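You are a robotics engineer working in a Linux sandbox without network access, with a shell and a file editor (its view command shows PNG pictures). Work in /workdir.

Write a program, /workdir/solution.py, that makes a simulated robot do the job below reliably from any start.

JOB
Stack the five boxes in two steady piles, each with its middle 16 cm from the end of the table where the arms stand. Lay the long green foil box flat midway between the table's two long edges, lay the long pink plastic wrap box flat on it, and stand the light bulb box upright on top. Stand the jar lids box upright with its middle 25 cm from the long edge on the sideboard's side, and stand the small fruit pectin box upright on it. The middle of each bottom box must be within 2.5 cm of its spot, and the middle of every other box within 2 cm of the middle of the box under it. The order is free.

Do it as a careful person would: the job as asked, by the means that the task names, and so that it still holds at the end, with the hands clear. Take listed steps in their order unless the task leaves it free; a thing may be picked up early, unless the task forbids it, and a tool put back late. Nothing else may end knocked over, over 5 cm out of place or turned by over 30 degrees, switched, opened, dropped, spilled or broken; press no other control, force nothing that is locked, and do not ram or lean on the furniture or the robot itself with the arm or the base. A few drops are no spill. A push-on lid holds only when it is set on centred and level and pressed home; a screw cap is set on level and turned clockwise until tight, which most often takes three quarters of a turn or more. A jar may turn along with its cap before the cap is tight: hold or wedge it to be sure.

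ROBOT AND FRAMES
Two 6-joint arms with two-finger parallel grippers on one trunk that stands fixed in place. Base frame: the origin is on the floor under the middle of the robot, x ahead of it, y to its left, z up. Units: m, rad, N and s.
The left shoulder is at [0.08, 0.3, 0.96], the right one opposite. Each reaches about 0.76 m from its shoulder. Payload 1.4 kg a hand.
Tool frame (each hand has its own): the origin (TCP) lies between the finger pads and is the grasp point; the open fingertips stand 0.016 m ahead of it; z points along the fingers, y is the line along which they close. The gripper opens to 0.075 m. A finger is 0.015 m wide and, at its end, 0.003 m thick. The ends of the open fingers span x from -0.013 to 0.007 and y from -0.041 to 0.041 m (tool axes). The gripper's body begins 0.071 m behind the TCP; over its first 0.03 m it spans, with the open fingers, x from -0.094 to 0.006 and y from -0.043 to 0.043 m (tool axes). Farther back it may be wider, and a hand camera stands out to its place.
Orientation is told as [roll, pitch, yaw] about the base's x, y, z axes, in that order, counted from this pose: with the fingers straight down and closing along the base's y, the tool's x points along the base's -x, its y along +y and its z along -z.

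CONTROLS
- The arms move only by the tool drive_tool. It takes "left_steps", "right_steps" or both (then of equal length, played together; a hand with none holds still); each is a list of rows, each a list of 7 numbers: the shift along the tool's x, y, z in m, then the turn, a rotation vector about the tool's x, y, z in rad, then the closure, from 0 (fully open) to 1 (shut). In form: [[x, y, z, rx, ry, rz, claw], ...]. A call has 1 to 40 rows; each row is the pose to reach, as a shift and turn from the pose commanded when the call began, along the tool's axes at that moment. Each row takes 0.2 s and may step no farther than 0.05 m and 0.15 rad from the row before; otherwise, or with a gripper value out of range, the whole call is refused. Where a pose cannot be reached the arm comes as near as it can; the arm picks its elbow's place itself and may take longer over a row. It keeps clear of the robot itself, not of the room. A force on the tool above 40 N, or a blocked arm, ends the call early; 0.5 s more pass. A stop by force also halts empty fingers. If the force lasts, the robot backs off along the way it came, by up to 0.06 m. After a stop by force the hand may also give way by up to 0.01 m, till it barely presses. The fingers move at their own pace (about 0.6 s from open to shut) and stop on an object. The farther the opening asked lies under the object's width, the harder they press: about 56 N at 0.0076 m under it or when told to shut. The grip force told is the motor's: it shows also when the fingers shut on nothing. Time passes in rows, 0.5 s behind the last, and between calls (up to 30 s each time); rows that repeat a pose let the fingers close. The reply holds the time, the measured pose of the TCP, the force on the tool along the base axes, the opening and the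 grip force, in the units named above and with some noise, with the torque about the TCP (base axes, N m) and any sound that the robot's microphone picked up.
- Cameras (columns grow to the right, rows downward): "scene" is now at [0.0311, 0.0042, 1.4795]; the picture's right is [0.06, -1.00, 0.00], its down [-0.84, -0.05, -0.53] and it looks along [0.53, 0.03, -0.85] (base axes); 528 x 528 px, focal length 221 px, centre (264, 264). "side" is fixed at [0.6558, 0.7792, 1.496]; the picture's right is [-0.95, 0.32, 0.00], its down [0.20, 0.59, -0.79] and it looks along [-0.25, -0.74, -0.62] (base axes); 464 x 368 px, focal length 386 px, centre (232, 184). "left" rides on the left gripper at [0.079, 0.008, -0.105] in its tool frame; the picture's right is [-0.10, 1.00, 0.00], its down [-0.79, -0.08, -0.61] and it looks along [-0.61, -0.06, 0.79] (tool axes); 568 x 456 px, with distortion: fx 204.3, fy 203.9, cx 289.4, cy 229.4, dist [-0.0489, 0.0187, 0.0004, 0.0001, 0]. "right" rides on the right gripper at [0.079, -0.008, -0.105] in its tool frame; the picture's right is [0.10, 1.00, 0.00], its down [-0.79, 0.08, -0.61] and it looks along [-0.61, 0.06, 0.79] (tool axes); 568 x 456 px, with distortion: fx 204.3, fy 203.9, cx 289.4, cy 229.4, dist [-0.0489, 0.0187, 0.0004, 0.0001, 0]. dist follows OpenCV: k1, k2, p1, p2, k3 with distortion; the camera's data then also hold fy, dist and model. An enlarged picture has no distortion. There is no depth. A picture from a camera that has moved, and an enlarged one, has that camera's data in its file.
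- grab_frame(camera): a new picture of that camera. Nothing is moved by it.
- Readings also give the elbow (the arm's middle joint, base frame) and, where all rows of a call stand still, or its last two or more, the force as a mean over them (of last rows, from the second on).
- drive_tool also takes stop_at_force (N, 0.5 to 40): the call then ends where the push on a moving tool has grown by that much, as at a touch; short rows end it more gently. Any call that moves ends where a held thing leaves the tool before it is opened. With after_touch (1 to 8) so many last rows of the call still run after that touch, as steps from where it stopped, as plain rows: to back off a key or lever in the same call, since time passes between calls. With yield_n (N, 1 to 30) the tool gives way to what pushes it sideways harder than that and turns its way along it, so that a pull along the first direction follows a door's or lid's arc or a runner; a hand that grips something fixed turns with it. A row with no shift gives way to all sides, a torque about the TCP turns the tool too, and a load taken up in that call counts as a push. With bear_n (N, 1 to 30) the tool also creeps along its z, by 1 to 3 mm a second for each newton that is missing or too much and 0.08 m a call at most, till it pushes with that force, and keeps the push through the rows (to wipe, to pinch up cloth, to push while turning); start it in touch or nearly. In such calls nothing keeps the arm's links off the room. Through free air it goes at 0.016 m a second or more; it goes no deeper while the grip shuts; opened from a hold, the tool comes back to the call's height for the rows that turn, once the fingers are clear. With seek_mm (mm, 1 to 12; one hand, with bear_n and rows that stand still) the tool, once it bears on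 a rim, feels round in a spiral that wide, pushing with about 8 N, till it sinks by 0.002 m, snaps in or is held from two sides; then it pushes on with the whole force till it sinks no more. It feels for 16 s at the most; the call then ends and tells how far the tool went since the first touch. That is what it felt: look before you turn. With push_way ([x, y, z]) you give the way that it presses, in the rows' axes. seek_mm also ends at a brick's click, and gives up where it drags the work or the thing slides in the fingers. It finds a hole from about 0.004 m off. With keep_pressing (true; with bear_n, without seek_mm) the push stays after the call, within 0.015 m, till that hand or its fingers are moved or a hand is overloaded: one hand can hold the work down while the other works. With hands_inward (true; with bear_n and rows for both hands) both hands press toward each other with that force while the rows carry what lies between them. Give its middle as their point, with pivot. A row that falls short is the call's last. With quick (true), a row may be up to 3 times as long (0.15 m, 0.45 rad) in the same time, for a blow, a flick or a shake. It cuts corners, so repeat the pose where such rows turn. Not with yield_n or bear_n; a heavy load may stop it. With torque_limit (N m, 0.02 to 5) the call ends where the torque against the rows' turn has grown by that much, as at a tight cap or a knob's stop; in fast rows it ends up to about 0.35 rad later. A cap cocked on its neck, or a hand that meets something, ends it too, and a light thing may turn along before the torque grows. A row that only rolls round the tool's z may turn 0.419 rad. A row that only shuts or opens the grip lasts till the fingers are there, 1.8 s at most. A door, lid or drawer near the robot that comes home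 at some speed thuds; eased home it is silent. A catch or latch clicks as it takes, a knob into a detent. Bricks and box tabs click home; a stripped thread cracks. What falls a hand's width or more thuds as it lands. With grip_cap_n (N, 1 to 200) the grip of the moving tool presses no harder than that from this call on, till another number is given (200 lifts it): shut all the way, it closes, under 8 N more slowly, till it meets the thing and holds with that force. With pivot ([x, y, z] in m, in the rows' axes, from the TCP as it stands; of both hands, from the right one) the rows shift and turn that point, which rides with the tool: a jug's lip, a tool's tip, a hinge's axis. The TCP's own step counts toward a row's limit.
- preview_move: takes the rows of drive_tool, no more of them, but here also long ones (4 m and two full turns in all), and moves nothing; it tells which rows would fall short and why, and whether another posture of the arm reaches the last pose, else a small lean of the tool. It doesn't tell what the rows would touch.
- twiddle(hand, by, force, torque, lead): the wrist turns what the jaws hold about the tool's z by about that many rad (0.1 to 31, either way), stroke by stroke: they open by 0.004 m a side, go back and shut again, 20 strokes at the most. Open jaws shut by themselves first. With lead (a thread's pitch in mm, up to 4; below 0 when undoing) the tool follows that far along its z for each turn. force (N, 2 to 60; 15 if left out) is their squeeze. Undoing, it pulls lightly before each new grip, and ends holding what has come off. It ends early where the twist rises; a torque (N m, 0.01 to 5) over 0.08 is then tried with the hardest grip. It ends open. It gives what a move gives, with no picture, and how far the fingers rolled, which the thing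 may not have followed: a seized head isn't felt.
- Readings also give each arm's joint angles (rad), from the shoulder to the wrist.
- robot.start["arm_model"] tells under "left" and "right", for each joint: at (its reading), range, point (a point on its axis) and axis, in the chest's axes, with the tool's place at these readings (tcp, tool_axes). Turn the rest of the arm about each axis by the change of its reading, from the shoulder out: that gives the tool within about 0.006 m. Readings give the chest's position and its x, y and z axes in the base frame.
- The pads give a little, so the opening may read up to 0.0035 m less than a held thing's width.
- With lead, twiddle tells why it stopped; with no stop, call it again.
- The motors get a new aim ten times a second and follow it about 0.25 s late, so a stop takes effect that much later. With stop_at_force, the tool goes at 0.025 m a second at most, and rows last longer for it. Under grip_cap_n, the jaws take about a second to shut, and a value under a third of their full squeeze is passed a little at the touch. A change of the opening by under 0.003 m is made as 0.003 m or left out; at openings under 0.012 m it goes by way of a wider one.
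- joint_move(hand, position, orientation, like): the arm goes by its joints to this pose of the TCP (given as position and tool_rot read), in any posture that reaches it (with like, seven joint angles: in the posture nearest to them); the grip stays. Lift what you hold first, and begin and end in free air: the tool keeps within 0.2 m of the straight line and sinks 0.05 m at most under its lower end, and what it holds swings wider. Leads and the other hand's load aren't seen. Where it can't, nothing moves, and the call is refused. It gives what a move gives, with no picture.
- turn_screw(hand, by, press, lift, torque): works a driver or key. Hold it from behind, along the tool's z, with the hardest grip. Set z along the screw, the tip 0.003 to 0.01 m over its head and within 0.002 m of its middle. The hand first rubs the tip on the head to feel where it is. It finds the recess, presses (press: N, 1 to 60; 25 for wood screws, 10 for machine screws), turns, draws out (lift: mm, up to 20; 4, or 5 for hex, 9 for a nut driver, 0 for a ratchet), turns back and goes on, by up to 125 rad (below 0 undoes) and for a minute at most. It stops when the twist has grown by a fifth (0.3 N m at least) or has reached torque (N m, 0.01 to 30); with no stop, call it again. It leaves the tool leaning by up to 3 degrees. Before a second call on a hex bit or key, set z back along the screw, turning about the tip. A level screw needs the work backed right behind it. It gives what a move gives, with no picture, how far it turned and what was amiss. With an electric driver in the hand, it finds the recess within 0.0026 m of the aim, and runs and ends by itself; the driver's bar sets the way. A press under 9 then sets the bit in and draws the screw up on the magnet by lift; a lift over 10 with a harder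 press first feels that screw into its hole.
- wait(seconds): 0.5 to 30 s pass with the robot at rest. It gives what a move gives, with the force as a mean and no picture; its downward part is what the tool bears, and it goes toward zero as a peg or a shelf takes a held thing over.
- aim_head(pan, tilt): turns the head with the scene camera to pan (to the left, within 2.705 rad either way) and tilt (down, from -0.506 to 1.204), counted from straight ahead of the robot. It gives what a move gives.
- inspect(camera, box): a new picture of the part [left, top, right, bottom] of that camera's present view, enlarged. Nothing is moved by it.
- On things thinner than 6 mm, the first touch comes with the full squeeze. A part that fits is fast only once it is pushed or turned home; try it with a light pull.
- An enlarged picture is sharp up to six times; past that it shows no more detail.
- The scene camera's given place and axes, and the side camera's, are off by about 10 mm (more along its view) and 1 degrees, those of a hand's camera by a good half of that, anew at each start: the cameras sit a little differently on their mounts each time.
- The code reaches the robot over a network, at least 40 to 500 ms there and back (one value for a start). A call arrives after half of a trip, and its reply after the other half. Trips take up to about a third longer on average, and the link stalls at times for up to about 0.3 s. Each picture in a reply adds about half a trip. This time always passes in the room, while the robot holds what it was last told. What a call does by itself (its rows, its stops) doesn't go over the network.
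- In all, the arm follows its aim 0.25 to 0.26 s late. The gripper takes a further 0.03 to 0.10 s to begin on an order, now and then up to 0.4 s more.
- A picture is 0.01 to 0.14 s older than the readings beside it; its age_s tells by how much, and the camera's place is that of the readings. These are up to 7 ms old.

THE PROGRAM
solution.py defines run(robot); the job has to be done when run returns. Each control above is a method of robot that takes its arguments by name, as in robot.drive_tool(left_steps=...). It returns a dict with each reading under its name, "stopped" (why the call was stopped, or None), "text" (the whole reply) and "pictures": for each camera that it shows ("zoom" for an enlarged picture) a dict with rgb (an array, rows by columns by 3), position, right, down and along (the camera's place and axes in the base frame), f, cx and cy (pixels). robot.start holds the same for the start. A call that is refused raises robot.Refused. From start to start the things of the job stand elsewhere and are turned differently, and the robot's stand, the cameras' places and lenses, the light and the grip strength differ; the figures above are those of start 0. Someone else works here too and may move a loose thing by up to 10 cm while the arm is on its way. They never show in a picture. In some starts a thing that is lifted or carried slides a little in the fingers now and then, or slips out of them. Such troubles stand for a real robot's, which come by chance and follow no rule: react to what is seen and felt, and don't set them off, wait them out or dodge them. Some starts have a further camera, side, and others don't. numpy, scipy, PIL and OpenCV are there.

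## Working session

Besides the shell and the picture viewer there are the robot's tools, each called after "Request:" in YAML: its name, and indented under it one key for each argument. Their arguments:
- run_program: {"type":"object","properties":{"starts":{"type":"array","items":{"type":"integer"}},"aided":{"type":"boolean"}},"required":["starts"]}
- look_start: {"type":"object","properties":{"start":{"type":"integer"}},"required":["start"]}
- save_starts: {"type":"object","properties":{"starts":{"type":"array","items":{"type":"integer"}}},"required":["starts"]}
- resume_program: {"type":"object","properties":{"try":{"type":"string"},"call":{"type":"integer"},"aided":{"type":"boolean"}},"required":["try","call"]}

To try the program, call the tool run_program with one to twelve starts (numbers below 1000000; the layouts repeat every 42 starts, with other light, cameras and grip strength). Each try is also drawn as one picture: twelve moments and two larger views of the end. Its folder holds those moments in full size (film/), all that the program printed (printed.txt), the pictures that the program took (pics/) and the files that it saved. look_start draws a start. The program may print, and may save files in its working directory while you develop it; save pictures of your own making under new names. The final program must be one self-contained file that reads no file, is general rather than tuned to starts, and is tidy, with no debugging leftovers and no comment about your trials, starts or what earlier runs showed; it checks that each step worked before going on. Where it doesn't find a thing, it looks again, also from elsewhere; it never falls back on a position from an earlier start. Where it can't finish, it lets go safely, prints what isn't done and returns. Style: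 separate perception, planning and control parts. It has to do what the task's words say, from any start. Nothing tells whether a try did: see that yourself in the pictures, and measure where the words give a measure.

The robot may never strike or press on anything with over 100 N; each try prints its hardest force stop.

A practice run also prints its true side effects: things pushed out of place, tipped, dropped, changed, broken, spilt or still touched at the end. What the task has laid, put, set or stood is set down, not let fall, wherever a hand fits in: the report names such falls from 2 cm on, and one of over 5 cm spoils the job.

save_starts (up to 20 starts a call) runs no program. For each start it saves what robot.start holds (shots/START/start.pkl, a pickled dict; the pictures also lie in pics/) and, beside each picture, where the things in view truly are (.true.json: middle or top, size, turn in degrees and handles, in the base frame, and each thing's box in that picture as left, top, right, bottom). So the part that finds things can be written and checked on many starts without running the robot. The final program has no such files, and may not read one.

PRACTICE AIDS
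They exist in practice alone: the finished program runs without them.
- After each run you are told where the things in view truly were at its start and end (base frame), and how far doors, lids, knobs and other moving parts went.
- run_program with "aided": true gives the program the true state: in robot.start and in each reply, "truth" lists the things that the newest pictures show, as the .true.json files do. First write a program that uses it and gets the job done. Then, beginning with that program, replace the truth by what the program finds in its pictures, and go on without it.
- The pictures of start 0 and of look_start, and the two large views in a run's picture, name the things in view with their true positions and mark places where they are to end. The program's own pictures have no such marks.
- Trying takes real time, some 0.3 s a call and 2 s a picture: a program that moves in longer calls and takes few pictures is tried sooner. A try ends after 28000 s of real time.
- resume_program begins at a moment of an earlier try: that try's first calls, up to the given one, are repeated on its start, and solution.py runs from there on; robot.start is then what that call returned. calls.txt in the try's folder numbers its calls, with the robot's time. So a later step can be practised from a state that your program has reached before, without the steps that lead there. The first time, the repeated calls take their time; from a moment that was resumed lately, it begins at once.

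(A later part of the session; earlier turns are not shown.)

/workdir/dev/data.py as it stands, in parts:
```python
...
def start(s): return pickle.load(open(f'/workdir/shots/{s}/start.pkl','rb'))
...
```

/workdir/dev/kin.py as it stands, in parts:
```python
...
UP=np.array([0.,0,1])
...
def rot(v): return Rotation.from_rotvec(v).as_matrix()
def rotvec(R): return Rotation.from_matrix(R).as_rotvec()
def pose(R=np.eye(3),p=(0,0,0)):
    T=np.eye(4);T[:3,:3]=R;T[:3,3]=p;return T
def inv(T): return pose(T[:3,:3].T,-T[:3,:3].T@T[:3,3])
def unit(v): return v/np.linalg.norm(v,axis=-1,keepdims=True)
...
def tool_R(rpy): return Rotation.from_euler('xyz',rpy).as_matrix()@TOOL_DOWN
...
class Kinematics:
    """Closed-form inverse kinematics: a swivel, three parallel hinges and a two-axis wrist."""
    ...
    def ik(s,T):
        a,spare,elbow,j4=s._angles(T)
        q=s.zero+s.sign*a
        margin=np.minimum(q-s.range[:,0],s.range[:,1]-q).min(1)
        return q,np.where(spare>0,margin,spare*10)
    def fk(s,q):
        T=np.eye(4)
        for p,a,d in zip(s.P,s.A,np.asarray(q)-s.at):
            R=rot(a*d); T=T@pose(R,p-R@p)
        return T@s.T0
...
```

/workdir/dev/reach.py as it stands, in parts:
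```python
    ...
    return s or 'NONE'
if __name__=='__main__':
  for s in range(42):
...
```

```bash
cd /workdir/dev; cat > rec.py <<'E'

# ---- development recorder ----
import pickle as _pickle, cv2 as _cv2, time as _time
class _Recorder:
    def __init__(s,robot):
        s._r=robot; s.start=robot.start; s.Refused=robot.Refused; s._f=open('log.pkl','wb'); s._n=0; s._save('start',{},robot.start)
    def _save(s,name,kw,r):
        if isinstance(r,dict):
            r=dict(r); r['pictures']={c:{k:v for k,v in p.items() if k!='rgb'} for c,p in r.get('pictures',{}).items()}
        _pickle.dump((name,kw,r),s._f); s._f.flush()
    def __getattr__(s,name):
        def call(**kw):
            try: r=getattr(s._r,name)(**kw)
            except s.Refused as e:
                s._save(name,kw,'REFUSED '+str(e)); raise
            s._n+=1; s._save(name,kw,r); return r
        return call
_run=run
def run(robot):
    t=_time.time(); c=_time.process_time(); rec=_Recorder(robot)
    try: _run(rec)
    finally: print(f'[dev] real {_time.time()-t:.0f}s cpu {_time.process_time()-c:.0f}s calls {rec._n}')
E
cat > mini.py <<'E'
np.set_printoptions(precision=4,suppress=True,linewidth=200)
class Arm:
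    def __init__(s,robot,h):
        s.robot,s.h=robot,h; d=robot.start
        s.k=Kinematics(d['arm_model'][h],pose(np.array(d['chest axes']).T,d['chest position']))
        s.read(d); s.cmd=s.T.copy(); s.claw=0.
    def read(s,r):
        s.r=r; s.T=pose(tool_R(r[s.h+'_tool_rot']),r[s.h+'_position'])
    def rows(s,path,claw=None,**kw):
        if claw is not None: s.claw=claw
        for i in range(0,len(path),40):
            part=path[i:i+40]
            rows=[]
            for T in part:
                D=inv(s.cmd)@T; rows.append([*map(float,D[:3,3]),*map(float,rotvec(D[:3,:3])),float(s.claw)])
            r=s.robot.drive_tool(**{s.h+'_steps':rows},**kw); s.cmd=part[-1].copy(); s.read(r)
            if r['stopped']: print('STOPPED',r['stopped']); break
        return r
    def err(s):
        return (s.T[:3,3]-s.cmd[:3,3])*1000,np.degrees(rotvec(s.T[:3,:3]@s.cmd[:3,:3].T))
    def joint(s,T):
        q0=s.k.ik(s.cmd[None])[0][0]; q1,m=s.k.ik(T[None]); q1=q1[0]
        if m[0]<0: print('unreachable',m); return
        n=int(np.ceil(max(np.abs(q1-q0).sum()/.12,1)))
        return s.rows([s.k.fk(q0+(q1-q0)*(i+1)/n) for i in range(n)])
    def line(s,T,step=.02,**kw):
        A=s.cmd; w=rotvec(T[:3,:3]@A[:3,:3].T); d=T[:3,3]-A[:3,3]
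        n=int(np.ceil(max(np.linalg.norm(d)/step,np.linalg.norm(w)/.1,1)))
        return s.rows([pose(rot(w*(i+1)/n)@A[:3,:3],A[:3,3]+d*(i+1)/n) for i in range(n)],**kw)
    def up(s):
        T=s.cmd.copy(); T[2,3]=max(T[2,3],.99); s.line(T)
    def park(s):
        sg=1 if s.h=='left' else -1
        s.joint(pose(tool_R([0,-.1,sg*1.0]),[.2,sg*.52,1.04]))
E
cat > e1.py <<'E'
def run(robot):
    L,R=Arm(robot,'left'),Arm(robot,'right')
    for a in(L,R):
        a.up(); print(a.err()); a.park(); print(a.err())
    robot.aim_head(pan=0.15,tilt=0.95)
    r=robot.grab_frame(camera='scene')
    for b in([114,114,414,414],[300,220,388,308],[120,200,420,320],[150,220,238,308]):
        r=robot.inspect(camera='scene',box=b); print({k:(v if k!='rgb' else v.shape) for k,v in r['pictures']['zoom'].items()})
    for c in(0,.5,1):
        L.rows([L.cmd]*2,claw=c); print(L.r['left_gripper_width'])
        r=robot.inspect(camera='left',box=[150,100,420,370]); print({k:(v if k!='rgb' else v.shape) for k,v in r['pictures']['zoom'].items()})
    L.rows([L.cmd]*2,claw=0)
    robot.grab_frame(camera='left');robot.grab_frame(camera='right')
    for rpy,p in (([0,-.5,0],[.5,.2,.97]),([0,-.7,0],[.6,.2,.95]),([0,-.7,-.3],[.55,0,.95]),([.5,0,1.57],[.45,.35,.97]),([0,0,-1.57],[.42,.35,.97])):
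        L.joint(pose(tool_R(rpy),p)); print(L.err(),L.r['left_ft_force']); robot.grab_frame(camera='left')
    # step response
    for ax in (0,1,2):
        for d in (.002,.002,.002,.002,-.002,-.002,-.002,-.002):
            T=L.cmd.copy(); T[ax,3]+=d; L.line(T); print(ax,d,L.T[:3,3],L.err(),L.r['left_ft_force'],L.r['t'])
    for rpy in ([0,-1.5,0],[1.5,0,0],):
        T=pose(tool_R(rpy),[.45,.2,1.1]); L.joint(T)
        s=robot.grab_frame(camera='scene')['pictures']['scene']
        c=L.T[:3,3]-L.T[:3,2]*.06-s['position']; u=s['cx']+s['f']*(c@s['right'])/(c@s['along']); v=s['cy']+s['f']*(c@s['down'])/(c@s['along'])
        robot.inspect(camera='scene',box=[int(u-80),int(v-80),int(u+80),int(v+80)])
        robot.grab_frame(camera='side')
E
(sed '/^if __name__/,$d' kin.py; cat mini.py e1.py rec.py) > ../solution.py
```

```text
(no output)
```

Request:
run_program:
  starts: [0]
  aided: true

```text
start 0: the program ran to its end; ended at 65 s after 60 calls; force stops 0; side effects: none; picture: runs/005_start0/film.png
truly, at the start (base frame, m): box of aluminum foil middle [0.558, -0.115, 0.787], turned 90.0 degrees; dining table top [1.25, 0.1, 0.76], turned 90.0 degrees; box of plastic wrap middle [0.628, 0.208, 0.785], turned 90.0 degrees; box of light bulbs middle [0.514, 0.392, 0.817], turned 90.0 degrees; box of jar lids middle [0.483, -0.262, 0.805], turned 90.0 degrees; box of fruit pectin middle [0.554, -0.229, 0.81], turned 180.0 degrees
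truly, at the end (base frame, m): box of aluminum foil middle [0.558, -0.115, 0.787], turned 90.0 degrees; box of plastic wrap middle [0.628, 0.208, 0.785], turned 90.0 degrees; box of light bulbs middle [0.514, 0.392, 0.817], turned 90.0 degrees; box of jar lids middle [0.483, -0.262, 0.805], turned 90.0 degrees; box of fruit pectin middle [0.554, -0.229, 0.81], turned 180.0 degrees
7] (array([1.087 , 1.5103, 0.7103]), array([ 0.1164, -0.402 ,  0.3434])) [2.5, -0.4, 1.3] 38.7
0 -0.002 [0.4254 0.3514 0.9691] (array([ 1.387 ,  1.4103, -0.8897]), array([0.1147, 0.0563, 0.3438])) [3.2, -0.4, 1.9] 39.5
0 -0.002 [0.4244 0.3515 0.968 ] (array([ 2.387 ,  1.5103, -1.9897]), array([0.1138, 0.2855, 0.344 ])) [3.8, 0.0, 1.3] 40.3
0 -0.002 [0.4198 0.3511 0.9663] (array([-0.213 ,  1.1103, -3.6897]), array([0.1127, 0.572 , 0.3443])) [4.2, 0.3, 2.6] 41.0
1 0.002 [0.4197 0.3513 0.9663] (array([-0.313 , -0.6897, -3.6897]), array([0.1127, 0.572 , 0.3443])) [3.1, -0.3, 1.3] 41.9
1 0.002 [0.4197 0.3548 0.9664] (array([-0.313 ,  0.8103, -3.5897]), array([0.1127, 0.572 , 0.3443])) [1.8, -0.6, 0.4] 42.6
1 0.002 [0.4196 0.3572 0.9663] (array([-0.413 ,  1.2103, -3.6897]), array([0.1133, 0.5719, 0.2297])) [0.6, 0.2, -0.5] 43.4
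1 0.002 [0.4197 0.3584 0.9664] (array([-0.313 ,  0.4103, -3.5897]), array([0.1133, 0.5719, 0.2297])) [1.0, -1.1, -1.3] 44.2
1 -0.002 [0.4199 0.3579 0.9665] (array([-0.113 ,  1.9103, -3.4897]), array([0.1133, 0.5719, 0.2297])) [4.5, -0.8, 0.9] 45.0
1 -0.002 [0.4197 0.3566 0.9665] (array([-0.313 ,  2.6103, -3.4897]), array([0.1142, 0.5717, 0.0579])) [2.2, 0.5, 0.0] 45.8
1 -0.002 [0.4199 0.355  0.9665] (array([-0.113 ,  3.0103, -3.4897]), array([ 0.1147,  0.5716, -0.0567])) [1.7, 1.7, 0.2] 46.5
1 -0.002 [0.42   0.353  0.9665] (array([-0.013 ,  3.0103, -3.4897]), array([ 0.1147,  0.5716, -0.0567])) [1.8, 0.7, 0.2] 47.3
2 0.002 [0.4199 0.3527 0.9667] (array([-0.113 ,  2.7103, -5.2897]), array([0.1142, 0.5717, 0.0579])) [1.7, 0.0, -0.4] 48.1
2 0.002 [0.4191 0.3518 0.9673] (array([-0.913 ,  1.8103, -6.6897]), array([0.114 , 0.6863, 0.058 ])) [1.3, 0.9, -1.5] 48.8
2 0.002 [0.4191 0.352  0.9699] (array([-0.913 ,  2.0103, -6.0897]), array([0.114 , 0.6863, 0.058 ])) [-0.6, 0.3, -1.4] 49.6
2 0.002 [0.4194 0.352  0.9726] (array([-0.613 ,  2.0103, -5.3897]), array([0.1142, 0.5717, 0.0579])) [-0.7, -0.3, -2.4] 50.4
2 -0.002 [0.4197 0.3518 0.9726] (array([-0.313 ,  1.8103, -3.3897]), array([0.1142, 0.5144, 0.0578])) [0.7, 0.6, -1.0] 51.2
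2 -0.002 [0.4207 0.3519 0.9726] (array([ 0.687 ,  1.9103, -1.3897]), array([0.1145, 0.2852, 0.0576])) [3.9, -0.3, 1.7] 52.0
2 -0.002 [0.4203 0.3512 0.9716] (array([ 0.287 ,  1.2103, -0.3897]), array([0.1144, 0.3998, 0.0577])) [3.2, 0.8, 1.9] 52.7
2 -0.002 [0.4207 0.3514 0.9693] (array([ 0.687 ,  1.4103, -0.6897]), array([0.1145, 0.2852, 0.0576])) [7.6, -0.1, 4.0] 53.5
unreachable [-0.6882]
[dev] real 77s cpu 0s calls 60
```

```bash
cd /workdir; head -32 runs/005_start0/printed.txt | cut -c1-400; ls runs/005_start0 runs/005_start0/pics | tr '\n' ' '
```

```text
(array([-1.1,  0. , -4.6]), array([ 0.0012,  0.4011, -0.    ]))
(array([-0.3978,  3.3874, -2.0786]), array([-0.0388,  0.3642,  0.1426]))
(array([-1.4, -0.2, -3.7]), array([-0.0036,  0.4011, -0.    ]))
(array([ 0.9081, -2.1018,  0.3871]), array([-0.3953,  0.0852,  0.028 ]))
{'position': array([0.0346, 0.0123, 1.4841]), 'right': array([ 0.1512, -0.9885,  0.    ]), 'down': array([-0.8037, -0.123 , -0.5821]), 'along': array([ 0.5754,  0.088 , -0.8131]), 'f': 388.3, 'cx': 264.0, 'cy': 264.0, 'age_s': 0.048, 'rgb': (528, 528, 3)}
{'position': array([0.0346, 0.0123, 1.4841]), 'right': array([ 0.1512, -0.9885,  0.    ]), 'down': array([-0.8037, -0.123 , -0.5821]), 'along': array([ 0.5754,  0.088 , -0.8131]), 'f': 1323.9, 'cx': -216.0, 'cy': 264.0, 'age_s': 0.048, 'rgb': (528, 528, 3)}
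{'position': array([0.0346, 0.0123, 1.4841]), 'right': array([ 0.1512, -0.9885,  0.    ]), 'down': array([-0.8037, -0.123 , -0.5821]), 'along': array([ 0.5754,  0.088 , -0.8131]), 'f': 388.3, 'cx': 253.4, 'cy': 271.0, 'age_s': 0.036, 'rgb': (528, 528, 3)}
{'position': array([0.0346, 0.0123, 1.4841]), 'right': array([ 0.1512, -0.9885,  0.    ]), 'down': array([-0.8037, -0.123 , -0.5821]), 'along': array([ 0.5754,  0.088 , -0.8131]), 'f': 1323.9, 'cx': 684.0, 'cy': 264.0, 'age_s': 0.046, 'rgb': (528, 528, 3)}
0.075
{'position': array([0.1454, 0.4523, 1.1342]), 'right': array([-0.7858,  0.6184,  0.014 ]), 'down': array([0.4584, 0.567 , 0.6844]), 'along': array([ 0.4152,  0.5442, -0.729 ]), 'f': 331.9, 'cx': 291.4, 'cy': 217.3, 'age_s': 0.044, 'rgb': (453, 568, 3)}
0.038
{'position': array([0.1448, 0.4517, 1.1344]), 'right': array([-0.7864,  0.6175,  0.014 ]), 'down': array([0.4572, 0.5667, 0.6855]), 'along': array([ 0.4154,  0.5454, -0.728 ]), 'f': 331.9, 'cx': 291.4, 'cy': 217.3, 'age_s': 0.029, 'rgb': (453, 568, 3)}
0.0
{'position': array([0.1448, 0.4517, 1.1344]), 'right': array([-0.7864,  0.6175,  0.014 ]), 'down': array([0.4572, 0.5667, 0.6855]), 'along': array([ 0.4154,  0.5454, -0.728 ]), 'f': 331.9, 'cx': 291.4, 'cy': 217.3, 'age_s': 0.047, 'rgb': (453, 568, 3)}
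(array([-7.0963,  1.1113,  0.4722]), array([ 0.0034,  0.6304, -0.1138])) [-5.5, 2.6, -1.2]
(array([-2.7946, -2.2779,  1.9453]), array([-0.4373,  0.5146, -0.0791])) [-10.6, 1.3, -3.6]
(array([ 0.1058, -0.0734,  3.9387]), array([-0.5406, -0.1325, -0.4056])) [-9.9, 6.3, -3.6]
unreachable [-0.2507]
(array([ 0.1058, -0.0734,  3.9387]), array([-0.5406, -0.1325, -0.4056])) [-9.9, 6.3, -3.6]
(array([ 2.287 , -0.2897, -3.1897]), array([0.1145, 0.1136, 0.2866])) [7.6, -1.1, 2.4]
0 0.002 [0.4215 0.3504 0.9667] (array([-0.513 ,  0.4103, -3.2897]), array([0.1138, 0.2855, 0.344 ])) [-1.1, -1.2, -1.7] 35.6
0 0.002 [0.4236 0.3505 0.9696] (array([-0.413 ,  0.5103, -0.3897]), array([ 0.1158, -0.2302,  0.3435])) [-1.1, -1.0, 0.0] 36.4
0 0.002 [0.426  0.3505 0.9722] (array([-0.013 ,  0.5103,  2.2103]), array([ 0.1169, -0.5166,  0.3432])) [-4.3, -0.3, -1.3] 37.2
0 0.002 [0.4272 0.3507 0.9704] (array([-0.813 ,  0.7103,  0.4103]), array([ 0.116 , -0.2875,  0.3435])) [-4.5, -0.6, -1.5] 37.9
0 -0.002 [0.4271 0.3515 0.9707] (array([1.087 , 1.5103, 0.7103]), array([ 0.1164, -0.402 ,  0.3434])) [2.5, -0.4, 1.3] 38.7
0 -0.002 [0.4254 0.3514 0.9691] (array([ 1.387 ,  1.4103, -0.8897]), array([0.1147, 0.0563, 0.3438])) [3.2, -0.4, 1.9] 39.5
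0 -0.002 [0.4244 0.3515 0.968 ] (array([ 2.387 ,  1.5103, -1.9897]), array([0.1138, 0.2855, 0.344 ])) [3.8, 0.0, 1.3] 40.3
0 -0.002 [0.4198 0.3511 0.9663] (array([-0.213 ,  1.1103, -3.6897]), array([0.1127, 0.572 , 0.3443])) [4.2, 0.3, 2.6] 41.0
1 0.002 [0.4197 0.3513 0.9663] (array([-0.313 , -0.6897, -3.6897]), array([0.1127, 0.572 , 0.3443])) [3.1, -0.3, 1.3] 41.9
1 0.002 [0.4197 0.3548 0.9664] (array([-0.313 ,  0.8103, -3.5897]), array([0.1127, 0.572 , 0.3443])) [1.8, -0.6, 0.4] 42.6
1 0.002 [0.4196 0.3572 0.9663] (array([-0.413 ,  1.2103, -3.6897]), array([0.1133, 0.5719, 0.2297])) [0.6, 0.2, -0.5] 43.4
1 0.002 [0.4197 0.3584 0.9664] (array([-0.313 ,  0.4103, -3.5897]), array([0.1133, 0.5719, 0.2297])) [1.0, -1.1, -1.3] 44.2
runs/005_start0: calls.txt film film.png log.pkl pics printed.txt solution.py  runs/005_start0/pics: 000_left.json 000_left.png 000_right.json 000_right.png 000_scene.json 000_scene.png 000_side.json 000_side.png 008_scene.json 008_scene.png 009_zoom.json 009_zoom.png 010_zoom.json 010_zoom.png 011_zoom.json 011_zoom.png 012_zoom.json 012_zoom.png 014_zoom.json 014_zoom.png 016_zoom.json 016_zoom.png 018_zoom.json 018_zoom.png 021_left.json 021_left.png 022_right.json 022_right.png 025_left.json 025_left.png 027_left.json 027_left.png 029_left.json 029_left.png 030_left.json 030_left.png 033_left.json 033_left.png 064_scene.json 064_scene.png 065_zoom.json 065_zoom.png 066_side.json 066_side.png 067_scene.json 067_scene.png 068_zoom.json 068_zoom.png 069_side.json 069_side.png 
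```

```bash
cd /workdir; cat > dev/mont.py <<'E'
import sys,cv2,numpy as np
def mont(ims,out,cols=3,labels=None):
    H=max(i.shape[0] for i in ims);W=max(i.shape[1] for i in ims)
    rows=(len(ims)+cols-1)//cols
    M=np.zeros((rows*H,cols*W,3),np.uint8)
    for k,i in enumerate(ims):
        y,x=k//cols*H,k%cols*W
        M[y:y+i.shape[0],x:x+i.shape[1]]=i
        if labels: cv2.putText(M,str(labels[k]),(x+4,y+16),0,.5,(0,255,255),1,cv2.LINE_AA)
    cv2.imwrite(out,M)
if __name__=='__main__':
    mont([cv2.imread(f) for f in sys.argv[3:]],sys.argv[1],int(sys.argv[2]),[f.split('/')[-1] for f in sys.argv[3:]])
E
cd runs/005_start0/pics; python3 ../../../dev/mont.py /workdir/v/a.png 3 008_scene.png 009_zoom.png 010_zoom.png 012_zoom.png 065_zoom.png 068_zoom.png;  python3 ../../../dev/mont.py /workdir/v/b.png 3 014_zoom.png 016_zoom.png 018_zoom.png 021_left.png 025_left.png 027_left.png 029_left.png 033_left.png 066_side.png
```

```text
(no output)
```

View /workdir/v/a.png

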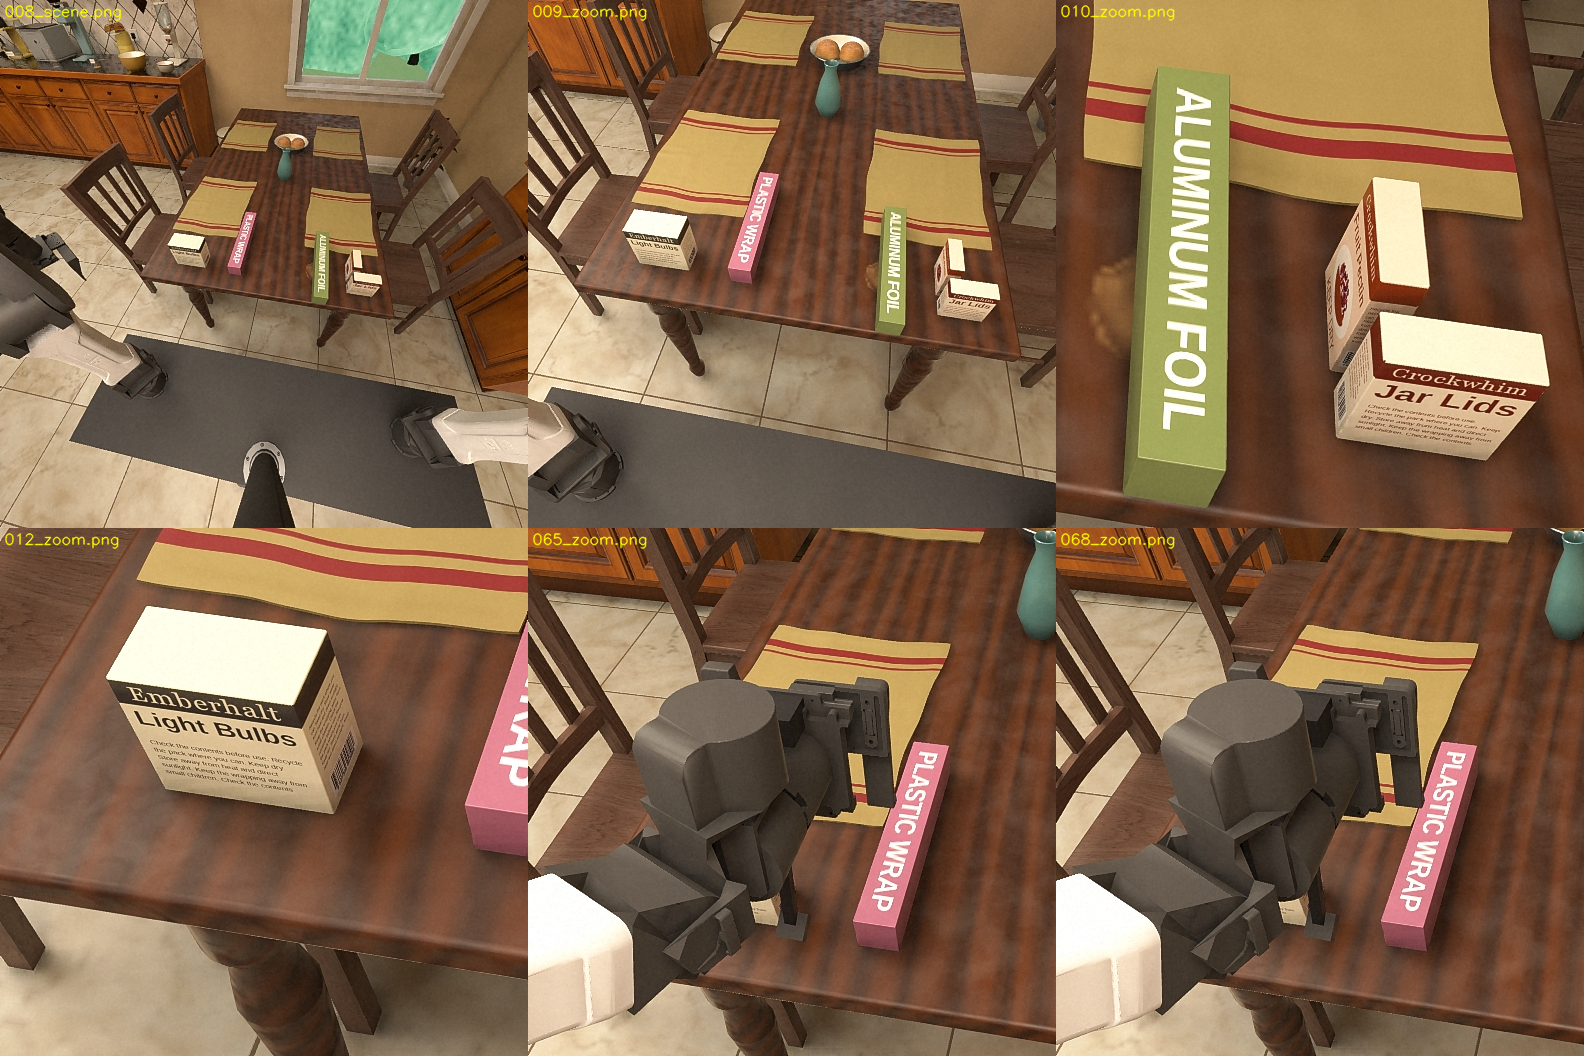

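View /workdir/v/b.png

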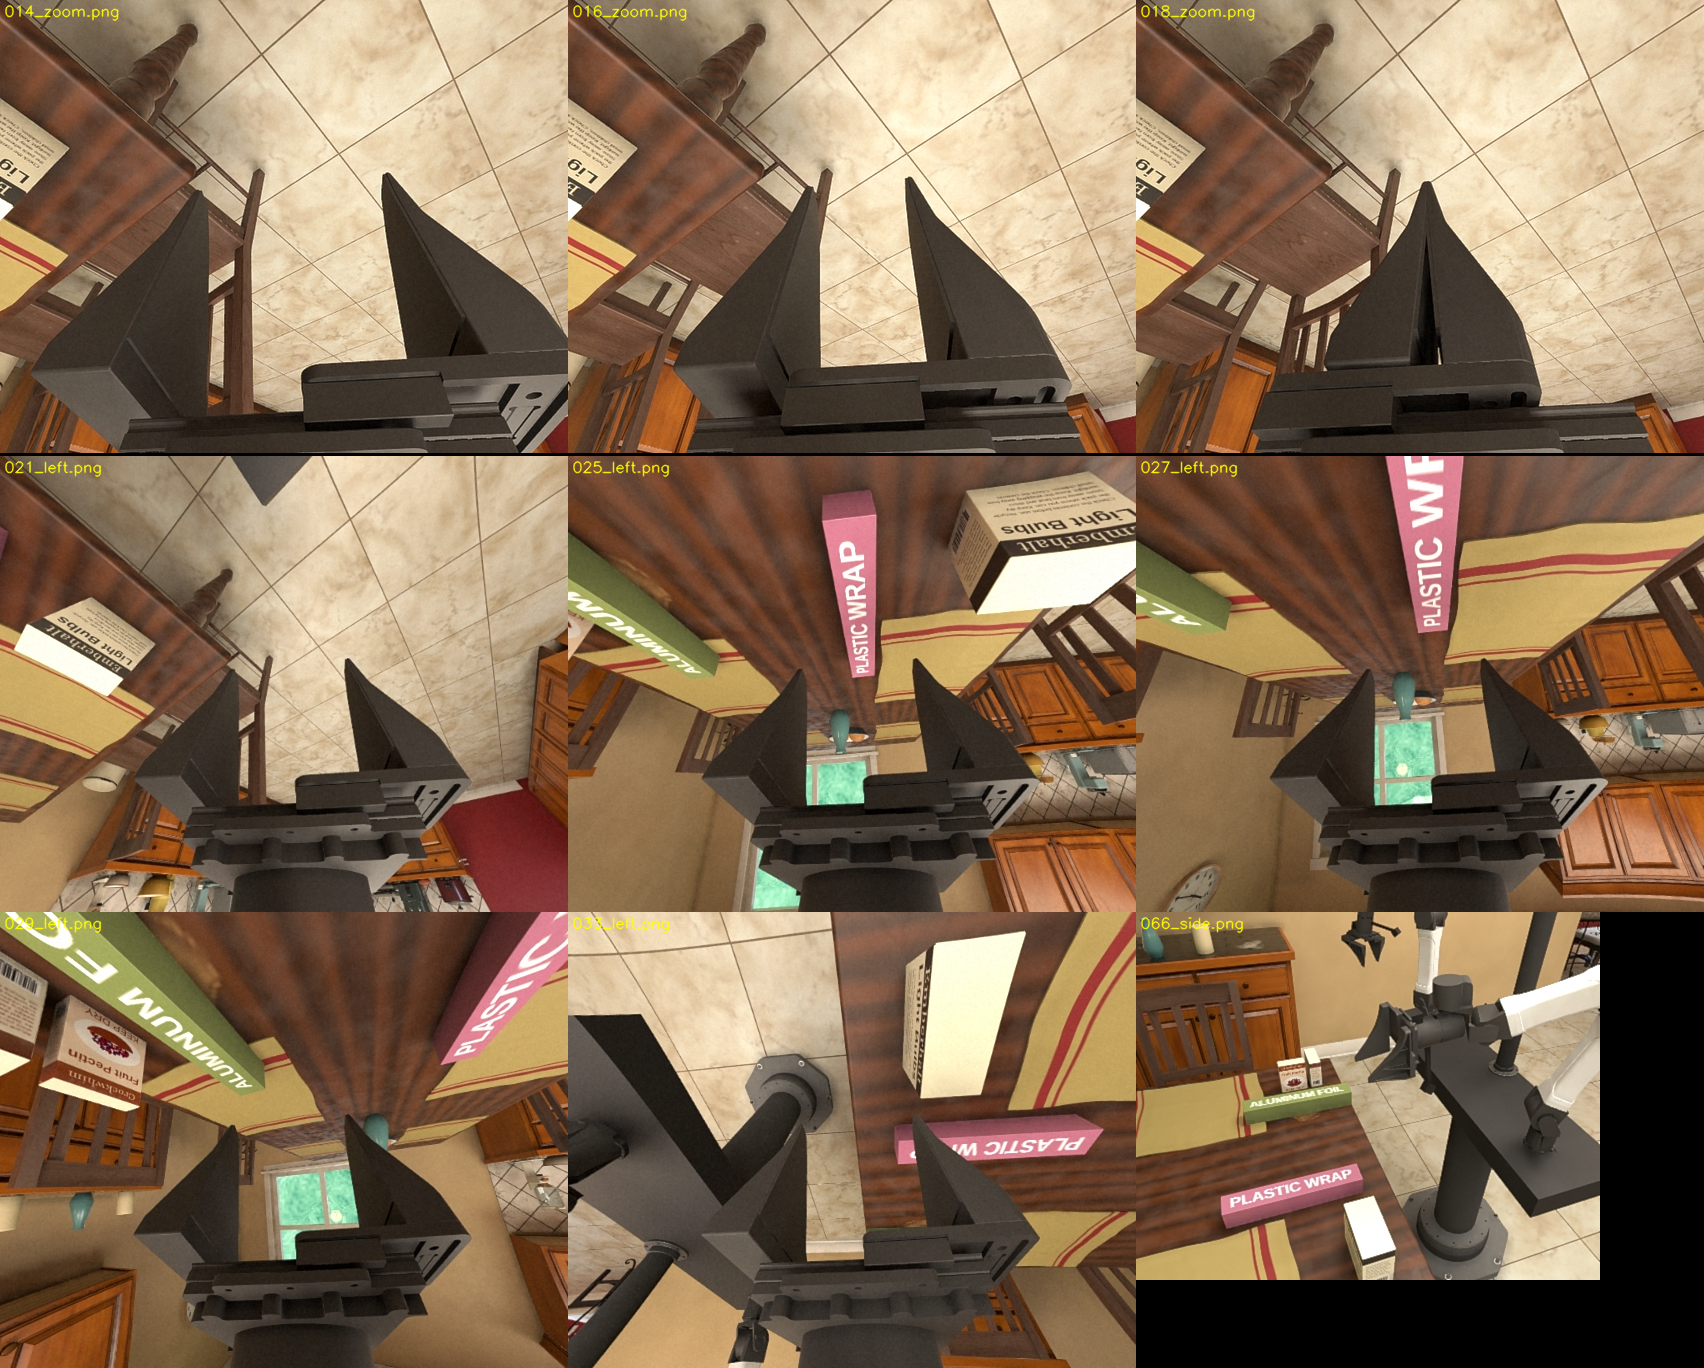

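```bash
cd /workdir/dev; cat > e2.py <<'E'
def zoom(robot,cam,base,X,r):
    s=base; c=X-s['position']; z=c@s['along']; u=s['cx']+s['f']*(c@s['right'])/z; v=s['cy']+s['f']*(c@s['down'])/z
    h=s['f']*r/z; H,W=s['rgb'].shape[:2]
    return robot.inspect(camera=cam,box=[max(0,int(u-h)),max(0,int(v-h)),min(W,int(u+h)),min(H,int(v+h))])
def run(robot):
    L,R=Arm(robot,'left'),Arm(robot,'right')
    for a in(L,R):
        a.up(); a.park()
    for c in(0,1):
        L.rows([L.cmd]*2,claw=c)
        robot.grab_frame(camera='left')
    L.rows([L.cmd]*2,claw=0)
    robot.aim_head(pan=0.15,tilt=0.95)
    sc=robot.grab_frame(camera='scene')['pictures']['scene']; sd=robot.start['pictures']['side']
    # tool x axis, y axis towards the scene camera
    for P in ([.42,-.08,1.0],):
      v=unit(sc['position']-np.array(P))
      for z0 in ([.45,-.8,-.4],):
        z=unit(np.array(z0)-v*(np.array(z0)@v)); w=np.cross(z,v)
        for a in range(0,360,45):
            x=rot(z*np.radians(a))@v
            T=pose(np.stack([x,np.cross(z,x),z],1),P); q,m=L.k.ik(T[None]); print(a,q,m)
            if m[0]>0.02:
                L.joint(T); zoom(robot,'scene',sc,L.T[:3,3]-L.T[:3,2]*.1,.16)
E
(sed '/^if __name__/,$d' kin.py; cat mini.py e2.py rec.py) > ../solution.py
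```

```text
(no output)
```

Request:
run_program:
  starts: [2]
  aided: true

```text
start 2: the program ran to its end; ended at 37 s after 18 calls; force stops 0; side effects: none; picture: runs/006_start2/film.png
truly, at the start (base frame, m): box of aluminum foil middle [0.636, 0.025, 0.785], turned 90.0 degrees; dining table top [1.2, 0.1, 0.76], turned 90.0 degrees; box of plastic wrap middle [0.587, 0.129, 0.785], turned 90.0 degrees; box of light bulbs middle [0.531, 0.341, 0.817], turned 90.0 degrees; box of jar lids middle [0.577, -0.202, 0.805], turned 90.0 degrees; box of fruit pectin middle [0.403, -0.258, 0.81], turned 180.0 degrees; woven placemat middle [0.819, -0.2, 0.762], its own corners [[1.034, -0.358, 0.763], [1.037, -0.057, 0.763], [0.614, -0.049, 0.762], [0.611, -0.349, 0.763]], 100% lying open
truly, at the end (base frame, m): box of aluminum foil middle [0.636, 0.025, 0.785], turned 90.0 degrees; box of plastic wrap middle [0.587, 0.129, 0.785], turned 90.0 degrees; box of light bulbs middle [0.531, 0.341, 0.817], turned 90.0 degrees; box of jar lids middle [0.577, -0.202, 0.805], turned 90.0 degrees; box of fruit pectin middle [0.403, -0.258, 0.81], turned 180.0 degrees
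0 [[ 0.5279  0.9482  1.8409 -1.5974  0.5838  2.8028]] [-0.7433]
45 [[ 0.4976  0.8921  1.7939 -1.5122  0.5558  2.0387]] [0.0208]
90 [[ 0.4946  0.7746  1.8591 -1.4618  0.553   1.2555]] [0.0741]
135 [[ 0.5221  0.6549  1.9979 -1.4644  0.5785  0.4505]] [0.0715]
180 [[ 0.5692  0.6091  2.1324 -1.5281  0.6223 -0.365 ]] [0.0078]
225 [[ 0.6066  0.6778  2.1832 -1.6305  0.6575 -1.1718]] [-0.0946]
270 [[ 0.6069  0.8116  2.1161 -1.6971  0.6578 -1.9574]] [-0.1612]
315 [[ 0.5723  0.9186  1.9736 -1.6774  0.6253 -2.7231]] [-0.6636]
[dev] real 32s cpu 0s calls 18
```

```bash
cd /workdir/runs/006_start2/pics; ls; python3 - <<'E'
import cv2,glob,numpy as np,sys
sys.path.insert(0,'/workdir/dev')
from mont import mont
fs=sorted(glob.glob('*zoom.png'))
g=lambda i:(255*(i/255.)**.55).astype(np.uint8)
ims=[g(cv2.imread(f)) for f in fs]
for f in sorted(glob.glob('0*left.png'))[1:]: ims.append(g(cv2.imread(f)))
ims.append(g(cv2.resize(cv2.imread('../../005_start0/pics/066_side.png')[30:200,200:400],None,fx=2.8,fy=2.8,interpolation=cv2.INTER_CUBIC)))
mont(ims,'/workdir/v/a.png',3)
E
```

```text
000_left.json
000_left.png
000_right.json
000_right.png
000_scene.json
000_scene.png
000_side.json
000_side.png
008_left.json
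008_left.png
010_left.json
010_left.png
014_scene.json
014_scene.png
019_zoom.json
019_zoom.png
021_zoom.json
021_zoom.png
024_zoom.json
024_zoom.png
```

View /workdir/v/a.png

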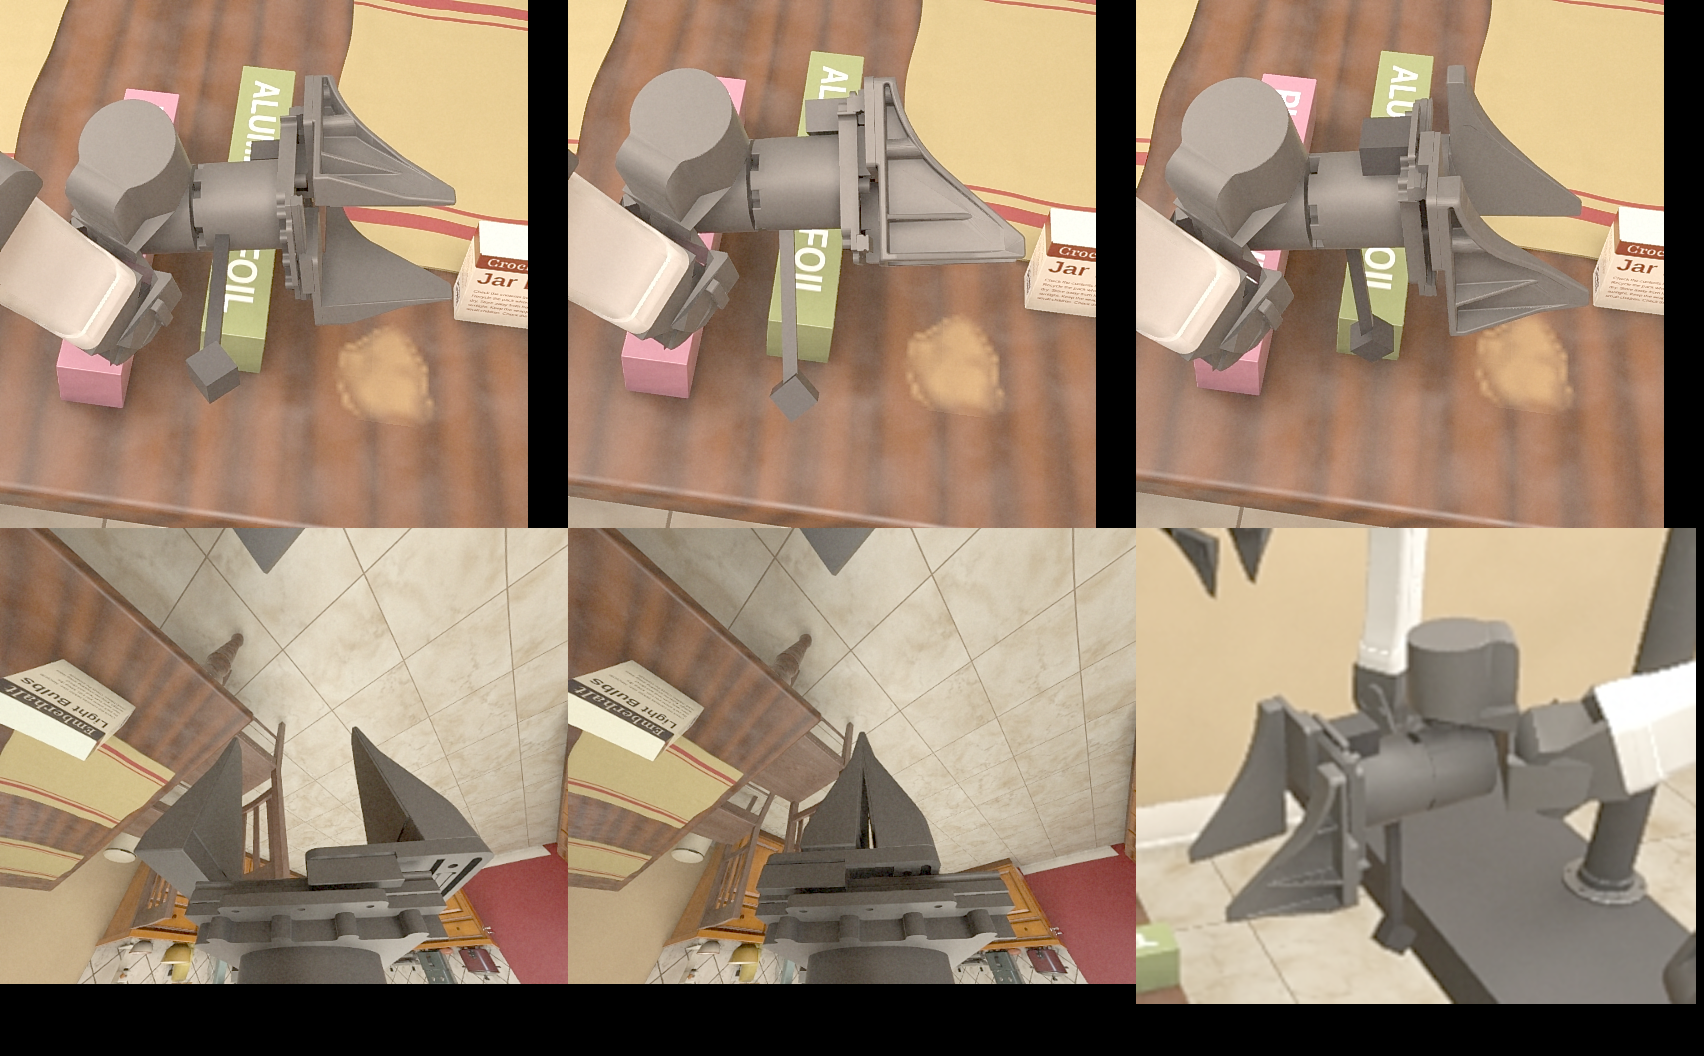

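```bash
cd /workdir/dev; cat > e3.py <<'E'
def zoom(robot,s,X,r):
    c=X-s['position']; z=c@s['along']; u=s['cx']+s['f']*(c@s['right'])/z; v=s['cy']+s['f']*(c@s['down'])/z
    h=max(44,s['f']*r/z); H,W=s['rgb'].shape[:2]
    return robot.inspect(camera='scene',box=[max(0,int(u-h)),max(0,int(v-h)),min(W,int(u+h)),min(H,int(v+h))])
def spheres(g):
    S=[]
    for s in(1,-1):
        for z,xs,r in((.013,(.003,-.009),.003),(0,(.002,-.012),.004),(-.016,(0,-.012,-.024),.0065),(-.032,(-.003,-.02,-.038),.009),(-.048,(-.005,-.028,-.055),.011),(-.062,(-.007,-.033,-.058,-.082),.013)):
            S+=[(x,s*(g+r),z,r) for x in xs]
    S+=[(x,y,-.082,.013) for x in(-.006,-.031,-.057,-.082) for y in(-.03,0,.03)]
    S+=[(-.044,0,-.11,.034),(-.044,0,-.166,.06),(.088,0,-.116,.026)]+[(x,0,-.118,.01) for x in(0,.02,.04,.06)]
    return np.array(S)
def clear(T,things):
    S=spheres(.0375); P=S[:,:3]@T[:3,:3].T+T[:3,3]; m=(P[:,2]-.76-S[:,3]).min()
    for t in things:
        d=np.abs((P-t['centre'])@rot(UP*np.radians(t['yaw'])))-np.array(t['size'])/2
        m=min(m,(np.linalg.norm(np.maximum(d,0),axis=1)+np.minimum(d.max(1),0)-S[:,3]).min())
    return m
def run(robot):
    L,R=Arm(robot,'left'),Arm(robot,'right')
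    for a in(L,R):
        a.up(); a.park()
    robot.aim_head(pan=0.15,tilt=0.95)
    r=robot.grab_frame(camera='scene'); sc=r['pictures']['scene']
    things={t['name']:t for t in r['truth']+robot.start['truth'] if t['name'].startswith('box')}
    zoom(robot,sc,np.array([.5,.1,.76]),.62)
    for y in(.36,.08,-.2): zoom(robot,sc,np.array([.52,y,.79]),.23)
    for h in('left','right'): robot.inspect(camera=h,box=[180,140,400,316])
    rng=np.random.default_rng(int(sc['f']*10))
    for a,names in((L,('box of light bulbs','box of plastic wrap','box of aluminum foil')),(R,('box of aluminum foil','box of fruit pectin','box of jar lids'))):
        for n in names:
            t=things[n]; ax=np.array([1.,0,0]) if ('bulb' in n or 'lids' in n) else np.array([0,1.,0])
            c=np.array(t['centre']); c[2]=t['foot_top_z'][1]
            for up in (rng.uniform(.07,.11),rng.uniform(.03,.05)):
                best=None
                for sg in(1,-1):
                    for tl in range(-60,61,5):
                        for back in(0,.03,.06):
                            z=rot(ax*np.radians(tl))@-UP; y=sg*ax
                            T=pose(np.stack([np.cross(y,z),y,z],1),c+UP*up-back*unit(np.array([*(c-a.k.base)[:2],0])))
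                            if a.k.ik(T[None])[1][0]>.06 and clear(T,things.values())>.022:
                                cost=abs(tl)+back*400+rng.uniform(0,15)
                                if best is None or cost<best[0]: best=cost,T
                if best is None: continue
                T=best[1]
                q0=a.k.ik(a.cmd[None])[0][0];q1=a.k.ik(T[None])[0][0]
                if min(clear(a.k.fk(q0+(q1-q0)*u),things.values()) for u in np.linspace(.1,.9,15))<.022:
                    a.park(); q0=a.k.ik(a.cmd[None])[0][0]
                    if min(clear(a.k.fk(q0+(q1-q0)*u),things.values()) for u in np.linspace(.1,.9,15))<.02: continue
                a.joint(T); print(n,a.h,a.err()); robot.grab_frame(camera=a.h)
        T=a.cmd.copy(); T[2,3]+=.04
        if a.k.ik(T[None])[1][0]>0: a.line(T)
        a.park()
E
(sed '/^if __name__/,$d' kin.py; cat mini.py e3.py rec.py) > ../solution.py
```

```text
(no output)
```

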